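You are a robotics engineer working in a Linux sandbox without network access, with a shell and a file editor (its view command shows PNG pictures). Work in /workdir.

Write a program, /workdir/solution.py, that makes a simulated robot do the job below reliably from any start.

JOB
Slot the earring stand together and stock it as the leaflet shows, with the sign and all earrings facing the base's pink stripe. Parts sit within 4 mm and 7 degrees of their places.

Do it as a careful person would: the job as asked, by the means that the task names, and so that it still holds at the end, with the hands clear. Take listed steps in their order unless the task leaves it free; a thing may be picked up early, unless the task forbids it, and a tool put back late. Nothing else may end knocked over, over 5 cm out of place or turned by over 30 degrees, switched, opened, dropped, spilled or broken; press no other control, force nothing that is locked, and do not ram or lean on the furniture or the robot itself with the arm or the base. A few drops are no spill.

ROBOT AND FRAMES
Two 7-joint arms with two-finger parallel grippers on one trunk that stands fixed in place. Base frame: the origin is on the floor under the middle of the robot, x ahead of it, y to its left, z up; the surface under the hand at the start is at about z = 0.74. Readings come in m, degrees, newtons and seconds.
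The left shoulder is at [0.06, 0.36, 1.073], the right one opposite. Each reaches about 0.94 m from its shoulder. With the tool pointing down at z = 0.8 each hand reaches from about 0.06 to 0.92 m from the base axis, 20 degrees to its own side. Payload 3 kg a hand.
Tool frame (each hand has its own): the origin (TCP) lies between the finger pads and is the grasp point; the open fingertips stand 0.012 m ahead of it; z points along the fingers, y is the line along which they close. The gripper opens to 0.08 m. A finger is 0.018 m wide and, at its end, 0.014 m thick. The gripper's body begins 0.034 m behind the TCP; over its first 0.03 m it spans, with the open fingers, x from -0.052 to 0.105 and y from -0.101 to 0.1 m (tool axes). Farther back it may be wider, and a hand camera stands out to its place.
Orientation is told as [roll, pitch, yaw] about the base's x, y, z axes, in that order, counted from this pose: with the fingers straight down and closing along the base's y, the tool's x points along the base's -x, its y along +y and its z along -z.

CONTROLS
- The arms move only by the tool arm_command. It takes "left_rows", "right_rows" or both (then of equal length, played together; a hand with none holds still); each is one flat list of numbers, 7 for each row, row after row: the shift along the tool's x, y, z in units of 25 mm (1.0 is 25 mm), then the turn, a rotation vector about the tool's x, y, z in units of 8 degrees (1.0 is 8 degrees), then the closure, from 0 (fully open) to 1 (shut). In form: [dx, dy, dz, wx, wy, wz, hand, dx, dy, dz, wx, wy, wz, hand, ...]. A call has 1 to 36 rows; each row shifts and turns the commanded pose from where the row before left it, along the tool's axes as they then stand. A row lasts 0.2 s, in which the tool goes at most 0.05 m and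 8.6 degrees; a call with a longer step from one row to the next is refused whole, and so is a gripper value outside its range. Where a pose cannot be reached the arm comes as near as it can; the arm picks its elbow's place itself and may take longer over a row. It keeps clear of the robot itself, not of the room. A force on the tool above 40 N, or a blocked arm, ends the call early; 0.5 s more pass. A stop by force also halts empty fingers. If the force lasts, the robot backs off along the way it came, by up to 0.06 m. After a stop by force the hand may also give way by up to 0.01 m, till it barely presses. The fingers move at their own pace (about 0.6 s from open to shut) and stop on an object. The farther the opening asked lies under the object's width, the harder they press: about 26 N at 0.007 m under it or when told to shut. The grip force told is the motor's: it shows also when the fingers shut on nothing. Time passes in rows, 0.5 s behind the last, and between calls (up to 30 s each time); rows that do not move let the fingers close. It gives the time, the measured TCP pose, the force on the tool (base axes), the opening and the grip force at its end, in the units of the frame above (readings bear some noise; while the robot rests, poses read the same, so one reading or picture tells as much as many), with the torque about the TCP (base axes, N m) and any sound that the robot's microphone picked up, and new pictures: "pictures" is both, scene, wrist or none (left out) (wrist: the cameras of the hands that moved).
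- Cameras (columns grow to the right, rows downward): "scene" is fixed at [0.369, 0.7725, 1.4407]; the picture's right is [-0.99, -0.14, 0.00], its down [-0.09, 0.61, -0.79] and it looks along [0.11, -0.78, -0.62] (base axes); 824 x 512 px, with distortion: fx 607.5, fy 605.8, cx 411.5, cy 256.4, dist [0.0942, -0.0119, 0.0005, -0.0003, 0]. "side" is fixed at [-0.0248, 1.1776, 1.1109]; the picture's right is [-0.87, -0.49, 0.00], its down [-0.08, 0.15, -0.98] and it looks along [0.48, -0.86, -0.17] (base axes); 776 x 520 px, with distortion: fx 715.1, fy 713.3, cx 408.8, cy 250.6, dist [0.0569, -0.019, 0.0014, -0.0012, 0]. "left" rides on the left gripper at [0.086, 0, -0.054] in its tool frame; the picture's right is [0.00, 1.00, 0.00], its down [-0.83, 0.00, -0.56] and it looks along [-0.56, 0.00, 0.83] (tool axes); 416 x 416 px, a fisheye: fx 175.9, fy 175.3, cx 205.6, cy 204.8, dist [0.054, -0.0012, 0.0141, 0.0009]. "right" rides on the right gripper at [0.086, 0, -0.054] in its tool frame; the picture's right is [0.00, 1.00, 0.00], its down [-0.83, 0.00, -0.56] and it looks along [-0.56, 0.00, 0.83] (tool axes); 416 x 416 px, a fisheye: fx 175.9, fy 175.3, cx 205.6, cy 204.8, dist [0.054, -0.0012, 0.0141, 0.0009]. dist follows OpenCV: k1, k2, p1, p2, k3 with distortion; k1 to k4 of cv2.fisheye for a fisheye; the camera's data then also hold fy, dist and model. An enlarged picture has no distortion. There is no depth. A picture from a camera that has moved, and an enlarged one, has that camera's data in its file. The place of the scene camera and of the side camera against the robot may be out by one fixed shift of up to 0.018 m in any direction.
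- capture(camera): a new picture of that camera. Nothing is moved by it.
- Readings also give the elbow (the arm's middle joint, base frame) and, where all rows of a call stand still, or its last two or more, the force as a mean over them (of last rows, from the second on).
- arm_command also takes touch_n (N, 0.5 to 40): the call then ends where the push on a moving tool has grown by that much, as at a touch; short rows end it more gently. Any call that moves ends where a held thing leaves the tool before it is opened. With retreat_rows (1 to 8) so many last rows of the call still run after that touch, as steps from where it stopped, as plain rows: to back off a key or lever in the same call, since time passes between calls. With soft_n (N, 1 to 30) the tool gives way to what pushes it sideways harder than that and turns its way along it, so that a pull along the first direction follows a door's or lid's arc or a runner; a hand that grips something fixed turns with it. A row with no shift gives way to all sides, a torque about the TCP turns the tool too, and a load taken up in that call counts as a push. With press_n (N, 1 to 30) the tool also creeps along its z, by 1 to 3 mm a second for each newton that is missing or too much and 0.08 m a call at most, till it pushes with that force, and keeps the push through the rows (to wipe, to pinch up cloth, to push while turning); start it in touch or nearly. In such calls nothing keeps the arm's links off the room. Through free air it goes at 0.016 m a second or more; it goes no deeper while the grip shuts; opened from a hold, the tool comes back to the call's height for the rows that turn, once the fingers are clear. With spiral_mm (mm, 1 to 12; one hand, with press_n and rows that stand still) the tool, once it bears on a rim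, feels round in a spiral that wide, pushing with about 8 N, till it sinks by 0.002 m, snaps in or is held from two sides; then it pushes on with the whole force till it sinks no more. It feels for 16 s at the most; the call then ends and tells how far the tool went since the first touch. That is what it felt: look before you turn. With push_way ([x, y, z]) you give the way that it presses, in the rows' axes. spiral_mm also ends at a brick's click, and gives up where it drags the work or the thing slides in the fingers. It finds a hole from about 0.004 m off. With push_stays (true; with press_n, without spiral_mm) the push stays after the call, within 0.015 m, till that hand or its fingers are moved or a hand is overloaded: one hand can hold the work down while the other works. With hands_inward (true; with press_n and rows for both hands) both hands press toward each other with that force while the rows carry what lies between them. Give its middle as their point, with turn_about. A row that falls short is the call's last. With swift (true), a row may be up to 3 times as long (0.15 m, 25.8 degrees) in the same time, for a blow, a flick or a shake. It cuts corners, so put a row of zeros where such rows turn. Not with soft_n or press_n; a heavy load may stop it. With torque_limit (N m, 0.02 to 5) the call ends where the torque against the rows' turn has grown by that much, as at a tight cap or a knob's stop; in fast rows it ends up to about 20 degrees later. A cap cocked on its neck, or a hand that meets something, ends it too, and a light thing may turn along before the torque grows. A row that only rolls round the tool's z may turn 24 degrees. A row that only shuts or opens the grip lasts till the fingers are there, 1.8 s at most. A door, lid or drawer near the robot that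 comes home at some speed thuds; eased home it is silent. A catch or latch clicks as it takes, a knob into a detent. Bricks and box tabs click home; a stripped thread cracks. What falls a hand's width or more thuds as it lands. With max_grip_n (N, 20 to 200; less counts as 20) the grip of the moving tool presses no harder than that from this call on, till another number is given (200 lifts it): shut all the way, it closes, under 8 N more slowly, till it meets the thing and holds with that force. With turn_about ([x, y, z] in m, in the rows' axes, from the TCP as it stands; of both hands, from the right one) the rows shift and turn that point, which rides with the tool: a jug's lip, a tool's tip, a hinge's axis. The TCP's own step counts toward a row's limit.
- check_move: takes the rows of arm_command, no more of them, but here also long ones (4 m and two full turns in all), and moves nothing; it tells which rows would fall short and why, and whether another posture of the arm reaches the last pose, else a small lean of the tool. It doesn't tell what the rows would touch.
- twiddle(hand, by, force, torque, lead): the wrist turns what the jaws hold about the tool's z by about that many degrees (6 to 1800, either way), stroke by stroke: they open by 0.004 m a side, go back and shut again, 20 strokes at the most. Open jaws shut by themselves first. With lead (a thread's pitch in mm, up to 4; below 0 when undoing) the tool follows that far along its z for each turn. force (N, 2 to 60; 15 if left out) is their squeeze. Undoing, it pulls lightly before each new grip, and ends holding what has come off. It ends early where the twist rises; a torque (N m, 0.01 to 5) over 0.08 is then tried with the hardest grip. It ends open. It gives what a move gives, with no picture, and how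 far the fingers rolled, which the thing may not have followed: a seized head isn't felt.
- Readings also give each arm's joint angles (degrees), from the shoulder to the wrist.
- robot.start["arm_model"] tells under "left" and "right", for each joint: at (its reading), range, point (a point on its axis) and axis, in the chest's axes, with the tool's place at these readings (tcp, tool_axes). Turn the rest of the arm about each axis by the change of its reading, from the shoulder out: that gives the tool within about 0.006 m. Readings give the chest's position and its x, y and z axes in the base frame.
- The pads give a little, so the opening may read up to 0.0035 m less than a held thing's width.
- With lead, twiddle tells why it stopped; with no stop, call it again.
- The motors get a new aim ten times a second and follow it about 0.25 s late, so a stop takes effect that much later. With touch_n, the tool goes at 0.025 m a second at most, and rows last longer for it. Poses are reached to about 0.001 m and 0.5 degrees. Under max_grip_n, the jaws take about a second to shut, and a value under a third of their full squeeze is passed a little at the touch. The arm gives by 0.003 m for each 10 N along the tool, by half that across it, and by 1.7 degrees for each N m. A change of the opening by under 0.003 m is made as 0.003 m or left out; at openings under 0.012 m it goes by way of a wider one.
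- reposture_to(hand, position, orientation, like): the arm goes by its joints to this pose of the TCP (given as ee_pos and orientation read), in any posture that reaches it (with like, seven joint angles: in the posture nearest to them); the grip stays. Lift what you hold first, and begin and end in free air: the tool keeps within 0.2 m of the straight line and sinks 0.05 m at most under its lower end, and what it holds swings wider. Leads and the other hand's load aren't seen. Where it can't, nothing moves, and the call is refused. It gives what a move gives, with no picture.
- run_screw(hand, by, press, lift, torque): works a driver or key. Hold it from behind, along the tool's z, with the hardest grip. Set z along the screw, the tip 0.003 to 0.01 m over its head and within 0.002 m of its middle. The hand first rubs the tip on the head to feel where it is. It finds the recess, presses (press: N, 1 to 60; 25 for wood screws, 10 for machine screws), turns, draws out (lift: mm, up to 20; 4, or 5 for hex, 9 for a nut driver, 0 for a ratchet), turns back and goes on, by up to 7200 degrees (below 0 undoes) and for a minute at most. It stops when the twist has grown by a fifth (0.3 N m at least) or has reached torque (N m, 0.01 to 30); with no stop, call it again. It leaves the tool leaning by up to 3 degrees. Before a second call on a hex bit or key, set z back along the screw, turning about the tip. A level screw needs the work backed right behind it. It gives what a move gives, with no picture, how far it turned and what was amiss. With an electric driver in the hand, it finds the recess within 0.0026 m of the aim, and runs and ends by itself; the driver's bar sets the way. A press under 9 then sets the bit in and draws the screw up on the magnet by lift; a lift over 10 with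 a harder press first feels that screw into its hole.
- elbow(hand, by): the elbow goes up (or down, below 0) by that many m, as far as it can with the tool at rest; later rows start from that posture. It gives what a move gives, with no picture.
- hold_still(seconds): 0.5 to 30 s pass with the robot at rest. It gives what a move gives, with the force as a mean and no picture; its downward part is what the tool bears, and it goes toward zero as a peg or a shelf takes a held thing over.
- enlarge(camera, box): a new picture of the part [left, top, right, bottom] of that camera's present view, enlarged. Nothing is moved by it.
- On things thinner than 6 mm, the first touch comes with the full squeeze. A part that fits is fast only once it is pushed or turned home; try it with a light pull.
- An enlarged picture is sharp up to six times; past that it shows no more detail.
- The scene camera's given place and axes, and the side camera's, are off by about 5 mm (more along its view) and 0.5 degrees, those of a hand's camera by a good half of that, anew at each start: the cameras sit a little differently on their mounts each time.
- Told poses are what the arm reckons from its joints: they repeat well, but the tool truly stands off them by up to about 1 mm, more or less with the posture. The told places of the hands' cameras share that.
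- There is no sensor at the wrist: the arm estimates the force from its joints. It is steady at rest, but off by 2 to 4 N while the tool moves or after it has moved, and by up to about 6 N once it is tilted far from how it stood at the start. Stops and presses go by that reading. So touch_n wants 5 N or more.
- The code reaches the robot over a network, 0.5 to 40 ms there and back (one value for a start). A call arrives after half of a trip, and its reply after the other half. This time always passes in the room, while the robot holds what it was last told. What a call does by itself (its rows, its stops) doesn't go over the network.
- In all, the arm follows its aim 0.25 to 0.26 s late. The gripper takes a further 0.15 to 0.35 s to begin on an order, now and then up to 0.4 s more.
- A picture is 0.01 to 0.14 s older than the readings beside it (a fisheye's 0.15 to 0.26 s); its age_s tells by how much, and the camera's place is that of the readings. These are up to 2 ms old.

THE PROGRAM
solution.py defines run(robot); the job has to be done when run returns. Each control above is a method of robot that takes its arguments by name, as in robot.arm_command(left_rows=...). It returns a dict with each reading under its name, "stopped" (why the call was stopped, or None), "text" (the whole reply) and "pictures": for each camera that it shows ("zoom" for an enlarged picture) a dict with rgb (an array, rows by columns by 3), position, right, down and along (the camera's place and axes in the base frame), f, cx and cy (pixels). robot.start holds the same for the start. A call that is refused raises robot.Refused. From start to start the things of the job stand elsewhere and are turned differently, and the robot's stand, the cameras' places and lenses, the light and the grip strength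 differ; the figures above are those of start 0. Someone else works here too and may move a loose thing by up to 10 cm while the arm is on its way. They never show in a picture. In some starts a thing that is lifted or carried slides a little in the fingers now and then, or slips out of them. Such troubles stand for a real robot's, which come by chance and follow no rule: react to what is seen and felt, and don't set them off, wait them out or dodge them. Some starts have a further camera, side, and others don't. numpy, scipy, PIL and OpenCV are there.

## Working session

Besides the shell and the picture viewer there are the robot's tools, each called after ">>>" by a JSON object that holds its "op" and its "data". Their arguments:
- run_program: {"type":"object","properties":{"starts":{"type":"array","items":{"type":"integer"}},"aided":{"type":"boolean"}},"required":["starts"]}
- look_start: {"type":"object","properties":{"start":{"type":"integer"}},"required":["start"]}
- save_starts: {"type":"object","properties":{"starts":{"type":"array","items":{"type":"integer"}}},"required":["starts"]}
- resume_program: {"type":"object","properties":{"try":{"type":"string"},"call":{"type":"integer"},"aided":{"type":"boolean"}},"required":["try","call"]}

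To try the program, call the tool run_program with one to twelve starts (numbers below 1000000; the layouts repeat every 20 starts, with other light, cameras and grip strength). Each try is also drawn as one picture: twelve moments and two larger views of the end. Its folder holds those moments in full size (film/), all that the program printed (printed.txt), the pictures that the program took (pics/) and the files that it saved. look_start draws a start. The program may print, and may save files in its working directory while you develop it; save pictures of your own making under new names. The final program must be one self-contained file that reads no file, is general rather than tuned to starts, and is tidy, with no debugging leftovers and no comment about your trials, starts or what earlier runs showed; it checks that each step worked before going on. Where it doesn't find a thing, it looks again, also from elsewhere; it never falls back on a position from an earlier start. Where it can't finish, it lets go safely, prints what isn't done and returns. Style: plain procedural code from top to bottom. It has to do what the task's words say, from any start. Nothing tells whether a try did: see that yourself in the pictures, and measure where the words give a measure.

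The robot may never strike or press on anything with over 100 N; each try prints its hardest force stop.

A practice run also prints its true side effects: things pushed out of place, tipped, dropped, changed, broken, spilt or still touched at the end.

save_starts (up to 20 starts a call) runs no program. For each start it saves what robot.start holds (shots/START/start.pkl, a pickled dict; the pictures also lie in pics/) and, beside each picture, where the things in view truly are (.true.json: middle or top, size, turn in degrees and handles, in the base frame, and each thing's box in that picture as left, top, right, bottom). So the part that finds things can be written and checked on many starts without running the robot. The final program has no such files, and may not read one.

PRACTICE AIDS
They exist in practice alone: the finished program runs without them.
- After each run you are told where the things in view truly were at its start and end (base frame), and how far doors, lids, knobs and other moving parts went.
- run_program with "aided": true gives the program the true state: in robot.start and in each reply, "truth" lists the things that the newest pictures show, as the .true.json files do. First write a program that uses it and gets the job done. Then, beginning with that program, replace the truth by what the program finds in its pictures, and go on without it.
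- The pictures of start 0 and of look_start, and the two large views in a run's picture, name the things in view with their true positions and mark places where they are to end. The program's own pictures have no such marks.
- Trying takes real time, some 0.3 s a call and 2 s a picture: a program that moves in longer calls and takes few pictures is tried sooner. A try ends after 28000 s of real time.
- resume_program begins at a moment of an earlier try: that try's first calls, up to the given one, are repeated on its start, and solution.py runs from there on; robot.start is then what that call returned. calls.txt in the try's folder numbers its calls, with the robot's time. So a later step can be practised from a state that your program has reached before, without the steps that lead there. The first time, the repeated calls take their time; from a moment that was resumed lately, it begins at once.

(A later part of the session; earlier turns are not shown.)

```bash
cd /workdir && wc -l src/*.py my/*.py && cat src/a_base.py
```

```text
  150 src/a_base.py
  139 src/b_fit.py
  190 src/c_move.py
   39 src/d_tmp.py
  225 src/e_work.py
   63 my/core.py
   57 my/dev.py
   19 my/dv.py
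   30 my/e1.py
   31 my/e2.py
   80 my/e3.py
   42 my/e4.py
   58 my/explib.py
   30 my/m1.py
   24 my/m2.py
   11 my/mont.py
   19 my/p1.py
   23 my/r1.py
   19 my/r2.py
   17 my/r3.py
   27 my/rect.py
   10 my/show.py
   20 my/summ.py
   24 my/t1.py
   23 my/t2.py
    8 my/t3.py
 1378 total
"""Slot the earring stand together and stock it in the order of its leaflet.

Lengths are in mm and angles in degrees; a pose is a 4 x 4 matrix in the robot's base frame.
The stand's frame lies in the middle of the base's top, with y pointing away from the pink stripe.
"""
import cv2
import numpy as np
from scipy.ndimage import gaussian_filter1d
from scipy.optimize import least_squares
from scipy.spatial.transform import Rotation

inv = np.linalg.inv
norm = np.linalg.norm
state = {}


class Trouble(Exception):
    """A step did not work out."""


# ---------------------------------------------------------------- poses

def frame(x=0.0, y=0.0, z=0.0, rx=0.0, ry=0.0, rz=0.0):
    """The pose with this shift and rotation vector."""
    pose = np.eye(4)
    pose[:3, :3] = Rotation.from_rotvec([rx, ry, rz], degrees=True).as_matrix()
    pose[:3, 3] = x, y, z
    return pose


def six(pose):
    """The shift and rotation vector of a pose."""
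    return np.r_[pose[:3, 3], Rotation.from_matrix(pose[:3, :3]).as_rotvec(degrees=True)]


def apply(pose, points):
    return np.asarray(points, float) @ pose[:3, :3].T + pose[:3, 3]


def wrap(angle):
    return (angle + 180) % 360 - 180


def yaw_of(pose):
    """The turn of a pose about the vertical, read from its y axis."""
    return np.degrees(np.arctan2(-pose[0, 1], pose[1, 1]))


def lean_of(pose):
    return np.degrees(np.arccos(np.clip(pose[2, 2], -1, 1)))


def raised(pose, height):
    return frame(z=height) @ pose


def blend(first, last, share):
    return first @ frame(*six(inv(first) @ last) * share)


DOWN = frame(ry=180)


# ---------------------------------------------------------------- shapes of the parts and of the hand

def ring(points):
    return [(points[i - 1], points[i]) for i in range(len(points))]


def oblong(x0, x1, y0, y1, z):
    return ring([(x0, y0, z), (x1, y0, z), (x1, y1, z), (x0, y1, z)])


def block_edges(x0, x1, y0, y1, z0, z1):
    uprights = [((x, y, z0), (x, y, z1)) for x in (x0, x1) for y in (y0, y1)]
    return oblong(x0, x1, y0, y1, z1) + oblong(x0, x1, y0, y1, z0) + uprights


def plate_edges(outline, thickness, axis):
    """The edges of a plate that is cut to an outline and is thin along the given axis."""
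    faces = [[np.insert(np.array(p, float), axis, way * thickness / 2) for p in outline] for way in (-1, 1)]
    return ring(faces[0]) + ring(faces[1]) + list(zip(*faces))


def shape(edges, blocks, step):
    """Points along the edges, with their directions, and the blocks (x0, x1, y0, y1, z0, z1) that fill the shape."""
    points, ways = [], []
    for a, b in np.array(edges, float):
        length = norm(b - a)
        count = max(3, int(length / step))
        points += [a + (b - a) * (k + 1) / (count + 1) for k in range(count)]
        ways += [(b - a) / length] * count
    return {'points': np.array(points), 'ways': np.array(ways), 'solids': [(np.eye(4), np.array(blocks, float))]}


def joined(parts):
    """One shape made of several (pose, shape)."""
    return {'points': np.concatenate([apply(pose, part['points']) for pose, part in parts]),
            'ways': np.concatenate([part['ways'] @ pose[:3, :3].T for pose, part in parts]),
            'solids': [solid for pose, part in parts for solid in solids_of(part, pose)]}


def solids_of(model, pose):
    return [(pose @ place, blocks) for place, blocks in model['solids']]


TABLE = 740.0
SIDE_X = 85.0
TIERS = ((-46.0, 20.0), (-2.0, 55.0), (40.0, 90.0))
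COLUMNS = (0.0, -52.0, 52.0)
POST_Y, POST_TOP = 72.0, 175.0

BASE = shape(
    oblong(-110, 110, -90, 90, 0) + oblong(-110, 110, -90, 90, -20) + oblong(-70, 70, -84, -72, 0.1)
    + oblong(-88.15, -81.85, -40.3, 40.3, -0.2) + oblong(81.85, 88.15, -40.3, 40.3, -0.2),
    [(-110, 110, -90, 90, -20, -0.3)], 6)

SIDE_OUTLINE = [(-66, 0), (-66, 20), (-52, 20), (-52, 32), (-40, 32), (-40, 20), (-22, 20), (-22, 55), (-8, 55),
                (-8, 67), (4, 67), (4, 55), (22, 55), (22, 90), (34, 90), (34, 102), (46, 102), (46, 90), (60, 90),
                (60, 175), (84, 175), (84, 0), (40, 0), (40, -12), (-40, -12), (-40, 0)]
SIDE = shape(
    plate_edges(SIDE_OUTLINE, 6, 0),
    [(-3, 3, -40, 40, -12, 1), (-3, 3, -66, 84, 0, 20), (-3, 3, -22, 84, 0, 55), (-3, 3, 22, 84, 0, 90),
     (-3, 3, 60, 84, 0, 175)] + [(-3, 3, y - 6, y + 6, z - 1, z + 12) for y, z in TIERS], 5)

RAIL = shape(
    block_edges(-105, 105, -13, 13, -15, 0)
    + [edge for x in (-SIDE_X, SIDE_X) for edge in oblong(x - 3.4, x + 3.4, -6.3, 6.3, -0.4)]
    + [((x - 22, y, -0.4), (x + 22, y, -0.4)) for x in COLUMNS for y in (-1.25, 1.25)],
    [(-105, 105, -13, 13, -15, -0.5)], 5)

SIGN_OUTLINE = [(100, 44), (100, 0), (88.5, 0), (88.5, 15), (81.5, 15), (81.5, 0),
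                (-81.5, 0), (-81.5, 15), (-88.5, 15), (-88.5, 0), (-100, 0), (-100, 44)]
SIGN = shape(
    [((a, y, b), (c, y, d)) for (a, b), (c, d) in ring(SIGN_OUTLINE)[1:] + [((-92, 52), (92, 52))] for y in (-2, 2)]
    + [((x, -2, 45), (x, 2, 45)) for x in (-100, 100)],
    [(-100, 100, -2, 2, 0, 44), (-92, 92, -2, 2, 0, 52)], 5)

CARD = shape(block_edges(-22, 22, -0.9, 0.9, 0, 58), [(-22, 22, -0.9, 0.9, 0, 58)], 3)

HAND_BODY = [(-26, 26, -88, 88, -110, -34), (-26, 26, -102, 102, -110, -44), (-57, -26, -17, 17, -88, -41),
             (-48, 48, -48, 48, -220, -100)]
HAND_CAMERA = [(74, 112, -14, 14, -87, -45), (26, 80, -7, 7, -101, -66)]


def finger_blocks(gap):
    half = gap / 2
    return [(-9.5, 9.5, half, half + 14.5, -10, 12), (-9.5, 9.5, -half - 14.5, -half, -10, 12),
            (-11, 11, half + 4, half + 26, -34, -9), (-11, 11, -half - 26, -half - 4, -34, -9)]
```

```bash
cd /workdir && cat src/b_fit.py src/c_move.py
```

```text
# ---------------------------------------------------------------- fitting shapes to pictures

def pixels(picture, points):
    """Where points, given in the camera's axes, show in its picture."""
    x, y, z = points[..., 0], points[..., 1], points[..., 2]
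    if picture.get('model') == 'fisheye':
        radius = np.maximum(np.hypot(x, y), 1e-9)
        angle = np.arctan2(radius, z)
        scale = angle * np.polyval(np.r_[picture['dist'][::-1], 1], angle ** 2) / radius
    else:
        scale = 1 / np.maximum(z, 1e-3)
    return np.stack([picture['cx'] + picture['f'] * scale * x,
                     picture['cy'] + picture.get('fy', picture['f']) * scale * y], -1)


def project(view, points):
    return pixels(view['picture'], apply(inv(view['place']), points))


def in_picture(view, spots, border=4):
    picture = view['picture']
    height, width = picture['rgb'].shape[:2]
    inside = np.all((spots > border) & (spots < np.array([width, height]) - 1 - border), axis=-1)
    if picture.get('model') == 'fisheye':
        inside &= norm(spots - [picture['cx'], picture['cy']], axis=-1) < width / 2 - border - 4
    return inside


def hidden(eye, points, solids, grow):
    """Which points lie behind one of the solids (pose, blocks), each grown by so much."""
    behind = np.zeros(len(points), bool)
    for pose, blocks in solids:
        blocks = np.asarray(blocks, float)
        start = apply(inv(pose), eye)
        rays = (apply(inv(pose), points) - start)[:, None] + 1e-9
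        low, high = (blocks[:, 0::2] - grow - start) / rays, (blocks[:, 1::2] + grow - start) / rays
        enter, leave = np.minimum(low, high).max(2), np.maximum(low, high).min(2)
        behind |= ((enter < leave) & (enter < 1) & (leave > 0)).any(1)
    return behind


def edge_candidates(picture, spots, normals, reach):
    """Offsets along the normals at which the picture has an edge, and how distinct each is (0 to 1)."""
    offsets = np.arange(-reach - 3, reach + 3.01, 0.5)
    along = normals[:, ::-1] * [-1, 1]
    image = picture['rgb'].astype(np.float32)
    colour = 0
    for aside in (-1.0, 0.0, 1.0):
        at = ((spots + aside * along)[:, None] + offsets[:, None] * normals[:, None]).astype(np.float32)
        colour = colour + cv2.remap(image, at[..., 0], at[..., 1], cv2.INTER_CUBIC, borderMode=cv2.BORDER_REPLICATE)
    slope = norm(gaussian_filter1d(colour * 2 / 3, 1.5, axis=1, order=1), axis=2)[:, 5:-5]
    before, middle, after = slope[:, :-2], slope[:, 1:-1], slope[:, 2:]
    strength = np.where((middle > before) & (middle >= after), middle ** 2 / (middle ** 2 + 5.0 ** 2), 0)
    place = offsets[6:-6] + 0.25 * (before - after) / np.minimum(before - 2 * middle + after, -1e-6)
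    best = np.argsort(-strength, axis=1)[:, :2 + int(reach // 5)]
    strength = np.take_along_axis(strength, best, 1)
    return np.where(strength > 0.1, np.take_along_axis(place, best, 1), 1e3), strength


def edge_evidence(view, model, pose, pivot, spread, solids):
    """For the model's edge points in sight: their pixels, normals, motion per unit of spread, and nearby edges."""
    points, ways = apply(pose, model['points']), model['ways'] @ pose[:3, :3].T
    eye = view['place'][:3, 3]
    spots = project(view, points)
    along = project(view, points + 0.01 * ways) - spots
    seen = in_picture(view, spots) & (norm(np.cross(ways, points - eye), axis=1) > 0.25 * norm(points - eye, axis=1))
    seen &= ~hidden(eye, points, solids_of(model, pose), -0.03) & ~hidden(eye, points, view['solids'] + solids, 0)
    if not seen.any():
        return None
    points, spots = points[seen], spots[seen]
    normals = along[seen][:, ::-1] * [1, -1] / norm(along[seen], axis=1)[:, None]
    motion = np.stack([((project(view, apply(pivot @ frame(*step) @ inv(pivot), points)) - spots) * normals).sum(1)
                       for step in np.diag(spread) * 0.01], 1) * 100
    reach = int(np.clip(2.5 * np.percentile(norm(motion, axis=1), 90), 3, 40))
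    offsets, strength = edge_candidates(view['picture'], spots, normals, reach)
    spare = ((0, 0), (0, 10 - offsets.shape[1]))
    return {'points': model['points'][seen], 'spots': spots, 'normals': normals, 'motion': motion,
            'offsets': np.pad(offsets, spare, constant_values=1e3), 'strength': np.pad(strength, spare)}


def matches(evidence, moves, tolerance):
    """For each trial move: each point's best edge offset, and how well it agrees."""
    miss = evidence['offsets'] - (moves @ evidence['motion'].T)[..., None].astype(np.float32)
    agreement = evidence['strength'] * np.maximum(1 - (miss / tolerance) ** 2, 0) ** 2
    best = agreement.argmax(2)
    return evidence['offsets'][np.arange(best.shape[1]), best], agreement.max(2)


def fit(views, model, pose, spread, solids=(), pivot=None):
    """The pose at which the model's edges best match the views, and the share of them that match.

    spread holds the uncertainty of the given pose along and about the axes of the pivot (by default its own).
    """
    pivot = pose if pivot is None else pivot
    spread = np.asarray(spread, float)
    chance = np.random.default_rng(0)
    move, fitted = np.zeros(6), pose
    for stage in range(3):
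        parts = [edge_evidence(view, model, fitted, pivot, spread, list(solids)) for view in views]
        if sum(len(part['spots']) for part in parts if part) < 3:
            return {'pose': pose, 'support': 0.0, 'marks': []}
        evidence = {key: np.concatenate([part[key] for part in parts if part]) for key in ('motion', 'offsets', 'strength')}
        used = (evidence['strength'] > 0).any(0)
        used[0] = True
        for key in ('offsets', 'strength'):
            evidence[key] = evidence[key][:, used].astype(np.float32)
        motion = evidence['motion']
        if stage == 0:
            trials = chance.normal(size=(800, 6)) * chance.uniform(0.2, 1.3, (800, 1))
            coarse = np.clip(np.median(norm(motion, axis=1)) / 2, 3, 10)
            trials = trials[np.argsort(-matches(evidence, trials, coarse)[1].sum(1))[:40]]
            tolerances = np.geomspace(coarse, 1.5, 7)
        elif stage == 1:
            loose = np.linalg.cholesky(inv(motion.T @ motion / 25 ** 2 + np.eye(6)))
            trials = chance.normal(size=(40, 6)) @ loose.T
            tolerances = np.geomspace(4, 1.5, 6)
        else:
            trials, tolerances = np.zeros((0, 6)), [1.5, 1.2, 1.2]
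        trials = np.r_[trials, np.zeros((1, 6))]
        for tolerance in tolerances:
            offsets, weights = matches(evidence, trials, tolerance)
            weighted = weights[:, None] * motion.T * (2 / tolerance) ** 2
            pull = weighted @ np.where(weights > 0, offsets, 0)[..., None] - move[:, None]
            trials = np.linalg.solve(weighted @ motion + np.eye(6), pull)[..., 0]
        offsets, weights = matches(evidence, trials, 1.5)
        best = np.argmax(weights.sum(1) - 0.5 * ((trials + move) ** 2).sum(1))
        move = move + trials[best]
        fitted = pivot @ frame(*move * spread) @ inv(pivot) @ pose
    marks, first = [], 0
    for view, part in zip(views, parts):
        if part:
            rows = slice(first, first + len(part['spots']))
            good = weights[best, rows] > 0.3
            found = part['spots'] + offsets[best, rows, None] * part['normals']
            marks.append((view, part['points'][good], found[good], part['normals'][good]))
            first = rows.stop
    return {'pose': fitted, 'support': float(weights[best].mean()), 'marks': marks}

# ---------------------------------------------------------------- moving the hands

OUTWARD = {'left': 1, 'right': -1}
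OTHER = {'left': 'right', 'right': 'left'}
SHOWING = (380.0, 0.0, 1060.0)


def call(control, **arguments):
    reply = getattr(state['robot'], control)(**arguments)
    state['readings'].update(reply)
    return reply


def tool(hand):
    """The measured pose of a hand's tool."""
    readings = state['readings']
    pose = frame(*np.array(readings[hand + '_ee_pos']) * 1000 + state['reading error'][hand])
    pose[:3, :3] = Rotation.from_euler('xyz', readings[hand + '_orientation'], degrees=True).as_matrix()
    return pose @ DOWN


def gap_of(hand):
    return state['readings'][hand + '_finger_gap'] * 1000


def drive(hand, poses, step=45, **options):
    """Moves the tool through the poses, so many mm a row at most; tells whether it came through without a stop."""
    rows, aim = [], state['aim'][hand]
    for pose in poses:
        start = aim
        move = six(inv(start) @ pose)
        count = int(np.ceil(max(norm(move[:3]) / step, norm(move[3:]) / min(8, step), 1)))
        for k in range(count):
            ahead = blend(start, pose, (k + 1) / count)
            rows += [*six(inv(aim) @ ahead) / [25, 25, 25, 8, 8, 8], 1 - state['opening'][hand] / 80]
            aim = ahead
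    for first in range(0, len(rows), 36 * 7):
        reply = call('arm_command', **{hand + '_rows': [float(v) for v in rows[first:first + 36 * 7]]}, **options)
        if reply['stopped']:
            state['aim'][hand] = tool(hand)
            return False
    state['aim'][hand] = aim
    return True


def grip(hand, opening):
    state['opening'][hand] = opening
    drive(hand, [state['aim'][hand]])


def settle_on(hand, goal, tolerance, point=(0, 0, 0)):
    """Brings a point of the tool to its goal from just above, as exactly as the joints allow."""
    for attempt in range(6):
        miss = six(inv(goal) @ tool(hand))
        off = apply(tool(hand), point) - apply(goal, point)
        if max(norm(off[:2]), abs(off[2]) / 2, norm(miss[3:])) < tolerance + 0.04 * attempt:
            return
        aim = state['aim'][hand] @ frame(*-miss * (0.8 if norm(miss) < 3 else 1))
        if not drive(hand, [raised(aim, 6), raised(aim, 4), raised(aim, 2), aim], step=12):
            raise Trouble('the hand met something')


def shoulder(hand):
    joint = state['readings']['arm_model'][hand]['point'][1]
    return (np.array(state['readings']['chest position']) + joint) * 1000


def wrist_turn(hand, pose):
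    """How far the last joint stands from the middle of its range at this pose."""
    x, y, _ = pose[:3, 3] - shoulder(hand)
    return wrap(yaw_of(pose) - np.degrees(np.arctan2(y, x)) + 45 * OUTWARD[hand])


def reach_left(hand, pose):
    """How much farther the arm could stretch at this pose."""
    out = apply(pose, (0, 0, -207)) - shoulder(hand)
    across = out - pose[:3, 2] * (out @ pose[:3, 2])
    return 719 - norm(out - 88 * across / norm(across))


def strain(hand, pose):
    """Nothing for an easy pose, and 1 or more for one at the arm's limits."""
    return max(1 - (reach_left(hand, pose) - 8) / 50, 0) ** 2 + max((abs(wrist_turn(hand, pose)) - 115) / 40, 0) ** 2


def obstacles(but=None):
    """Points on the edges of all that stands on the table."""
    return np.concatenate([apply(thing['pose'], thing['shape']['points'])
                           for thing in state['things'] if thing is not but] + [state['keep out']])


def clearance(pose, blocks, points):
    """The least distance from the blocks at this pose to the points and to the table."""
    blocks = np.asarray(blocks, float)
    low, high = blocks[:, 0::2], blocks[:, 1::2]
    heights = apply(pose, (low + high) / 2)[:, 2] - (high - low) / 2 @ abs(pose[2, :3])
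    local = apply(inv(pose), points)
    local = local[((local > low.min(0) - 40) & (local < high.max(0) + 40)).all(1), None]
    apart = norm(np.maximum(np.maximum(low - local, local - high), 0), axis=2)
    return min(apart.min(initial=40), heights.min() - TABLE)


def hand_blocks(opening):
    return HAND_BODY + HAND_CAMERA + finger_blocks(opening)


def way_across(hand, start, goal):
    """Poses from start to goal that turn the wrist the way round that its range allows."""
    bearings = [np.degrees(np.arctan2(*(pose[:3, 3] - shoulder(hand))[1::-1])) for pose in (start, goal)]
    turn = bearings[1] - bearings[0] + wrist_turn(hand, goal) - wrist_turn(hand, start)
    shift = goal[:3, 3] - start[:3, 3]
    unturned = frame(*start[:3, 3], rz=-turn) @ frame(*-goal[:3, 3]) @ goal
    count = int(np.ceil(max(norm(shift) / 44, (abs(turn) + norm(six(inv(start) @ unturned)[3:])) / 7.9, 1)))
    return [frame(*start[:3, 3] + share * shift, rz=share * turn) @ frame(*-start[:3, 3]) @ blend(start, unturned, share)
            for share in np.linspace(0, 1, count + 1)]


def go(hand, goal):
    """Takes the hand and its load up, across at the lowest height that is free, and down to the goal."""
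    start, held = state['aim'][hand], state['held'][hand]
    points = obstacles(but=held)

    def room(pose):
        load = clearance(*solids_of(held['shape'], pose @ held['hold'])[0], points) if held else 40
        return min(clearance(pose, hand_blocks(gap_of(hand)), points), load)

    needed = min(18, room(start) - 1, room(goal) - 1)
    for height in np.arange(min(start[2, 3], goal[2, 3]), 1250, 15):
        across = way_across(hand, *[raised(pose, max(height - pose[2, 3], 0)) for pose in (start, goal)])
        between = [blend(a, b, 0.5) for a, b in zip(across, across[1:])]
        if all(room(pose) >= (needed if len(across) < 4 else 18) for pose in across + between):
            break
    rise = across[:1] * 2 if across[0][2, 3] > start[2, 3] else []
    fall = [across[-1], goal] if across[-1][2, 3] > goal[2, 3] else []
    if not drive(hand, rise + across[1:] + fall):
        raise Trouble('the hand met something on its way')
    state['aim'][hand] = tool(hand)
    if norm(tool(hand)[:3, 3] - goal[:3, 3]) > 8:
        raise Trouble('the hand fell short of its goal')


def park(hand):
    """Puts an empty hand aside, with its camera facing the middle."""
    state['opening'][hand] = 80
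    pose = watching(SHOWING, -90 * OUTWARD[hand], 40, 440, 50)
    if norm(six(inv(pose) @ tool(hand))) > 10:
        go(hand, pose)


# ---------------------------------------------------------------- looking

def told_place(picture):
    place = frame(*np.array(picture['position']) * 1000)
    place[:3, :3] = Rotation.from_matrix(np.c_[picture['right'], picture['down'], picture['along']]).as_matrix()
    return place


def view_of(hand, picture):
    """A picture of a hand's camera, with the camera's true place and what of the hands may be in the way."""
    pose = told_place(picture) @ inv(state['mount'][hand])
    state['reading error'][hand] += (pose - tool(hand))[:3, 3] * 0.6
    solids = [(pose, HAND_BODY + finger_blocks(gap_of(hand))), (tool(OTHER[hand]), hand_blocks(gap_of(OTHER[hand])))]
    return {'picture': picture, 'place': told_place(picture) @ state['lens error'][hand], 'solids': solids, 'tool': pose}


def look(hand, points, margin=8):
    """An enlarged view of these points from the hand's camera, taken at rest."""
    if state['rested'] != state['readings']['time']:
        state['rested'] = call('hold_still', seconds=0.5)['time']
    lens = state['lens'][hand]
    spots = pixels(lens, apply(inv(tool(hand) @ state['mount'][hand]), points))
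    size = lens['rgb'].shape[0]
    half = np.clip(np.ptp(spots, axis=0).max() / 2 + margin, size / 12, size / 3)
    middle = np.clip((spots.min(0) + spots.max(0)) / 2, half + 20, size - half - 20)
    box = [int(v) for v in np.r_[middle - half, middle + half]]
    return view_of(hand, call('enlarge', camera=hand, box=box)['pictures']['zoom'])


def outline(thing, pose=None):
    return apply(thing['pose'] if pose is None else pose, thing['shape']['points'])


def solids_around(but):
    return [solid for thing in state['things'] if all(thing is not b for b in but)
            for solid in solids_of(thing['shape'], thing['pose'])]


def watching(point, heading, height, back=0.0, pitch=0.0):
    """A tool pose with the camera at this height over a point, and so far back from it along the heading."""
    return frame(*point, rz=heading) @ frame(-back, 0, height, ry=-pitch) @ DOWN @ frame(-86, 0, 54)
```

```bash
cd /workdir && cat src/d_tmp.py src/e_work.py
```

```text
def calibrate(hand, base):
    """Finds how the hand's camera sits on its mount from views of the base at three headings."""
    marks = []
    x, y, _ = base['pose'][:3, 3] - shoulder(hand)
    middle = np.degrees(np.arctan2(y, x)) - 45 * OUTWARD[hand]
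    for turn, height, back in ((0, 260, 130), (70, 190, 70), (-70, 190, 70)):
        go(hand, watching(base['pose'][:3, 3], middle + turn * OUTWARD[hand] * -1 + 20 * OUTWARD[hand], height, back))
        view = look(hand, outline(base))
        found = fit([view], BASE, base['pose'], (4, 4, 2.5, 0.4, 0.4, 1.2), solids_around([base]))
        print('cal', hand, round(found['support'], 2), six(inv(base['pose']) @ found['pose']))
        if found['support'] < 0.4:
            raise Trouble('the base was not seen')
        base['pose'] = frame(*found['pose'][:2, 3], TABLE + 20, rz=yaw_of(found['pose']))
        marks += found['marks']

    def misses(values):
        pose = base['pose'] @ frame(*values[6:9], rz=values[9])
        return np.concatenate([((pixels(view['picture'], apply(inv(view['place'] @ frame(*values[:6])) @ pose, points))
                                 - spots) * normals).sum(1) for view, points, spots, normals in marks] + [values[8:9] * 3])

    result = least_squares(misses, np.zeros(10), loss='soft_l1', f_scale=0.4)
    values = result.x
    state['lens error'][hand] = state['lens error'][hand] @ frame(*values[:6])
    base['pose'] = base['pose'] @ frame(*values[6:8], rz=values[9])
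    print('K', hand, values, np.median(abs(result.fun)))


def begin(robot):
    start = robot.start
    state.update({'robot': robot, 'readings': dict(start), 'things': [], 'trays': [], 'keep out': np.zeros((0, 3)), 'rested': None})
    state['reading error'] = {hand: np.zeros(3) for hand in OTHER}
    state['aim'] = {hand: tool(hand) for hand in OTHER}
    state['opening'] = {hand: 80 for hand in OTHER}
    state['held'] = {hand: None for hand in OTHER}
    state['lens'] = {hand: start['pictures'][hand] for hand in OTHER}
    state['mount'] = {hand: inv(tool(hand)) @ told_place(state['lens'][hand]) for hand in OTHER}
    for hand in OTHER:
        state['mount'][hand][:3, 3] = 86, 0, -54
    state['lens error'] = {hand: np.eye(4) for hand in OTHER}
# ---------------------------------------------------------------- taking and placing parts

KINDS = {
    'side': {'shape': SIDE, 'thick': 6, 'opening': 24, 'travel': 12, 'grip': (0, 72, 152, 90), 'along': (0,),
             'hover': 60, 'spread': (2, 2, 0.7, 0.2, 0.5, 1.5)},
    'rail': {'shape': RAIL, 'thick': 26, 'opening': 42, 'travel': 12, 'grip': (0, 0, 0.5, 0), 'along': (0, -25, 25),
             'hover': 55, 'spread': (2, 2, 1, 1, 1, 1.5)},
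    'sign': {'shape': SIGN, 'thick': 4, 'opening': 22, 'travel': 30, 'grip': (0, 0, 44, 0),
             'along': (0, -25, 25, -50, 50), 'hover': 45, 'spread': (2, 2, 0.7, 1, 0.1, 1.5)},
    'card': {'shape': CARD, 'thick': 1.8, 'opening': 16, 'travel': 10, 'grip': (0, 0, 64, 0), 'along': (0,),
             'hover': 35, 'spread': (2, 2, 0.5, 2, 0.2, 1.5)},
}


def make(kind, pose, **more):
    return {'kind': kind, 'shape': BASE if kind == 'base' else KINDS[kind]['shape'], 'pose': pose, 'place': None, **more}


def stand():
    return state['things'][0]


def move_stand(pose):
    """Takes note of where the base is, and with it all that has been put on it."""
    for thing in state['things']:
        if thing['place'] is not None:
            thing['pose'] = pose @ thing['place']


def grasps(thing):
    """The tool poses at which a part can be taken, in its own axes, each with a price."""
    kind = KINDS[thing['kind']]
    x, y, z, turn = kind['grip']
    for along in kind['along']:
        for tilt in (0, -12, 12, -24, 24):
            for flip in (0, 180):
                price = (along / 50) ** 2 + (tilt / 20) ** 2 + (flip / 180 if thing['kind'] == 'side' else 0)
                lift = 0 if thing['kind'] != 'card' else 12 * (np.cos(np.radians(tilt)) - 1)
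                yield frame(x + along, y, z + lift, rz=turn + flip) @ DOWN @ frame(ry=tilt), price


def plan(things, places):
    """The easiest way to bring one of the things to one of the places: hand, thing, grasp and place."""
    options = []
    for thing in things:
        for grasp, price in grasps(thing):
            for hand in OTHER:
                for place in places:
                    poses = thing['pose'] @ grasp, stand()['pose'] @ place @ grasp
                    cost = price + 4 * sum(max(strain(hand, pose), strain(hand, raised(pose, 50))) for pose in poses)
                    cost += sum(norm(pose[:2, 3] - shoulder(hand)[:2]) for pose in poses) / 2000
                    options.append((cost, hand, thing, grasp, place, poses))
    best = None
    for cost, hand, thing, grasp, place, poses in sorted(options, key=lambda option: option[0]):
        if best and cost >= best[0]:
            break
        points, blocks = obstacles(but=thing), hand_blocks(KINDS[thing['kind']]['opening'])
        room = min(clearance(pose, blocks, points) for pose in poses[:1 if thing['kind'] == 'card' else 2])
        room = min(room, clearance(poses[0], HAND_BODY + HAND_CAMERA, outline(thing)))
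        cost += 10 * max(1 - room / 6, 0) ** 2
        if best is None or cost < best[0]:
            best = cost, hand, thing, grasp, place
    return best


def take(hand, thing, grasp):
    kind = KINDS[thing['kind']]
    park(OTHER[hand])
    state['opening'][hand] = kind['opening']
    goal = thing['pose'] @ grasp
    aside = -40 * np.sign(goal[:2, 1] @ goal[:2, 3])
    go(hand, raised(goal, kind['hover']) @ frame(y=aside))
    view = look(hand, outline(thing), margin=15)
    found = fit([view], thing['shape'], thing['pose'], kind['spread'], solids_around([thing]) + state['trays'])
    note('take', view, thing['shape'], found, thing['pose'])
    thing['pose'] = found['pose']
    if thing['kind'] != 'rail':
        foot = apply(thing['pose'], (0, 0, 5))
        thing['pose'] = frame(*foot, rz=yaw_of(thing['pose'])) @ frame(z=-5)
    goal = thing['pose'] @ grasp
    drive(hand, [raised(goal, kind['hover'] - 10)] * 2)
    if not drive(hand, [goal], step=5, touch_n=8):
        raise Trouble('the fingers met something')
    settle_on(hand, goal, 0.5)
    grip(hand, 0)
    print('gap', gap_of(hand), six(inv(goal) @ tool(hand)), state['readings'][hand + '_contact_force'])
    if abs(gap_of(hand) - kind['thick']) > 1.2:
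        raise Trouble('the part was missed')
    x, _, z, _, tilt, _ = six(inv(tool(hand)) @ thing['pose'] @ grasp)
    thing['hold'] = frame(x, 0, z, ry=tilt) @ inv(grasp)
    state['held'][hand] = thing
    drive(hand, [raised(state['aim'][hand], 18)], step=6)


def own_fit(view, thing, shift, turn):
    """How a held part sits in the fingers, by the hand's own camera.

    That camera sees a plate edge on: its long edges tell where it is across, its corners where it is along.
    """
    model, pose = thing['shape'], view['tool'] @ thing['hold']
    found = fit([view], model, pose, (0, 0.4, 0, 0.3, 0, 0.3), pivot=view['tool'])
    across = abs(model['ways'] @ thing['hold'][1, :3]) > 0.9
    corners = {**model, 'points': model['points'][across].repeat(3, 0), 'ways': model['ways'][across].repeat(3, 0)}
    ends = fit([view], corners, found['pose'], (shift, 0, shift, 0, turn, 0), pivot=view['tool'])
    note('own %.2f' % found['support'], view, corners, ends, pose, view['tool'])
    return inv(view['tool']) @ ends['pose'], min(found['support'], ends['support'])


def measure_hold(hand):
    """Shows the held part to the other hand's camera, and notes how it sits in the fingers."""
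    thing = state['held'][hand]
    middle = apply(thing['hold'], thing['shape']['points'].mean(0))
    go(hand, frame(*SHOWING) @ DOWN @ frame(*-middle))
    points = outline(thing, tool(hand) @ thing['hold'])
    near = look(hand, points)
    far = look(OTHER[hand], points)
    found = fit([far], thing['shape'], near['tool'] @ thing['hold'], (3, 0, 3, 0, 3, 0), pivot=near['tool'])
    note('far', far, thing['shape'], found, near['tool'] @ thing['hold'], near['tool'])
    thing['hold'] = inv(near['tool']) @ found['pose']
    thing['hold'], support = own_fit(near, thing, 1.0, 0.1)


def locate_stand(view, but=None):
    """Corrects the stand's pose from a view of it."""
    frame_parts = [thing for thing in state['things']
                   if thing['place'] is not None and thing['kind'] in ('base', 'side', 'rail') and thing is not but]
    model = joined([(thing['place'], thing['shape']) for thing in frame_parts])
    found = fit([view], model, stand()['pose'], (2, 2, 0.7, 0.05, 0.05, 0.7), solids_around(frame_parts))
    note('stand', view, model, found, stand()['pose'])
    move_stand(found['pose'])


def hover(hand, pose, points):
    """Takes the held part to a pose above its place, and looks at it and at these points of the stand."""
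    thing = state['held'][hand]
    go(hand, pose @ inv(thing['hold']))
    view = look(hand, np.r_[outline(thing, pose), points], margin=20)
    thing['hold'], support = own_fit(view, thing, 0.5, 0.05)
    thing['pose'] = view['tool'] @ thing['hold']
    locate_stand(view)
    return view


def put(hand, place):
    thing = state['held'][hand]
    kind = KINDS[thing['kind']]
    for attempt in range(4):
        hover(hand, raised(stand()['pose'] @ place, kind['travel'] + 10), outline(thing, stand()['pose'] @ place))
        goal = stand()['pose'] @ place @ inv(thing['hold'])
        settle_on(hand, raised(goal, kind['travel'] + 2.5), 0.3, apply(thing['hold'], (0, 0, 0)))
        print('settled', six(inv(stand()['pose'] @ place) @ tool(hand) @ thing['hold']))
        through = drive(hand, [raised(state['aim'][hand], -kind['travel'] - 2.5)], step=2.5, touch_n=8)
        off = six(inv(stand()['pose'] @ place) @ tool(hand) @ thing['hold'])
        print('down', through, off, state['readings'][hand + '_contact_force'], state['readings']['time'])
        if off[2] < 3:
            break
    grip(hand, kind['opening'] - 8)
    state['held'][hand], thing['place'] = None, place
    move_stand(stand()['pose'])
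    drive(hand, [raised(state['aim'][hand], 45)], step=15)
    view = look(hand, outline(thing), margin=20)
    locate_stand(view, thing)
    found = fit([view], thing['shape'], thing['pose'], (1, 1, 2, 1, 1, 1), solids_around([thing]))
    note('after', view, thing['shape'], found, thing['pose'])


SLOT_DEPTH = 10
LOOSE = 6


def card_entry(slot, lean):
    """The pose of a card that leans forward by so much, with its lower edge as deep in the slot as it will go."""
    depth = min(1.2 + 0.45 / np.tan(np.radians(lean)), 5)
    return slot @ frame(z=-1, rx=lean) @ frame(z=1 - depth)


def card_finish(slot, hold, lean):
    """The tool pose at which the tip of the opened front finger has pushed a card upright in its slot."""
    tip = apply(inv(hold), (0, 0, 12))[2]
    return slot @ frame(0, -0.7, 58 - SLOT_DEPTH - 3.5, rx=lean) @ frame(0, LOOSE / 2, -tip) @ inv(hold)


def least_lean(pose_at, points):
    for lean in np.arange(3, 35.0):
        if all(clearance(raised(pose_at(lean), up), hand_blocks(LOOSE), points) > 2.5 for up in (0, 5, 10, 15, 25)):
            return lean
    raise Trouble('there is no room for the hand')


def put_card(hand, rail, column):
    card = state['held'][hand]
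    points = np.concatenate([outline(thing) for thing in state['things'] if thing['kind'] != 'side' and thing is not card])

    def slot():
        return rail['pose'] @ frame(rz=round(wrap(yaw_of(stand()['pose']) - yaw_of(rail['pose'])) / 180) * 180) @ frame(column)

    lean = least_lean(lambda lean: card_entry(slot(), lean) @ inv(card['hold']), points)
    for attempt in range(3):
        view = hover(hand, raised(card_entry(slot(), lean), 14), outline(rail))
        found = fit([view], RAIL, rail['pose'], (0.25, 0.25, 0.1, 0.05, 0.02, 0.1), solids_around([rail]))
        note('rail', view, RAIL, found, rail['pose'])
        rail['pose'] = found['pose']
        entry = card_entry(slot(), lean)
        depth = slot()[2, 3] - entry[2, 3]
        settle_on(hand, raised(entry, depth + 2.5) @ inv(card['hold']), 0.3, apply(card['hold'], (0, 0, 0)))
        above = (tool(hand) @ card['hold'] - entry)[2, 3]
        print('lean', lean, 'settled', six(inv(entry) @ raised(tool(hand), -above) @ card['hold']), state['readings'][hand + '_contact_force'])
        through = drive(hand, [raised(state['aim'][hand], -above - 0.3)], step=1.5, touch_n=8)
        off = six(inv(entry) @ tool(hand) @ card['hold'])
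        print('down', through, round(depth, 1), off, state['readings'][hand + '_contact_force'], state['readings']['time'])
        if off[2] < depth - 1.2:
            break
    grip(hand, LOOSE)
    bias = inv(tool(hand)) @ state['aim'][hand]
    if lean > 4:
        last = least_lean(lambda lean: card_finish(slot(), card['hold'], lean), points)
        print('last lean', last, gap_of(hand))
        drive(hand, [card_finish(slot(), card['hold'], max(last, lean)) @ bias], step=2.5)
    state['held'][hand], card['place'] = None, inv(stand()['pose']) @ slot() @ frame(z=-SLOT_DEPTH)
    card['pose'] = slot() @ frame(z=-SLOT_DEPTH)
    drive(hand, [state['aim'][hand] @ frame(z=-25)], step=8)
    drive(hand, [frame(*slot()[:3, 1] * -45) @ state['aim'][hand] @ frame(z=-10)])
    view = look(hand, outline(card), margin=20)
    found = fit([view], CARD, card['pose'], (1.5, 0.5, 3, 2, 4, 0.5), solids_around([card]))
    note('after', view, CARD, found, card['pose'])
```

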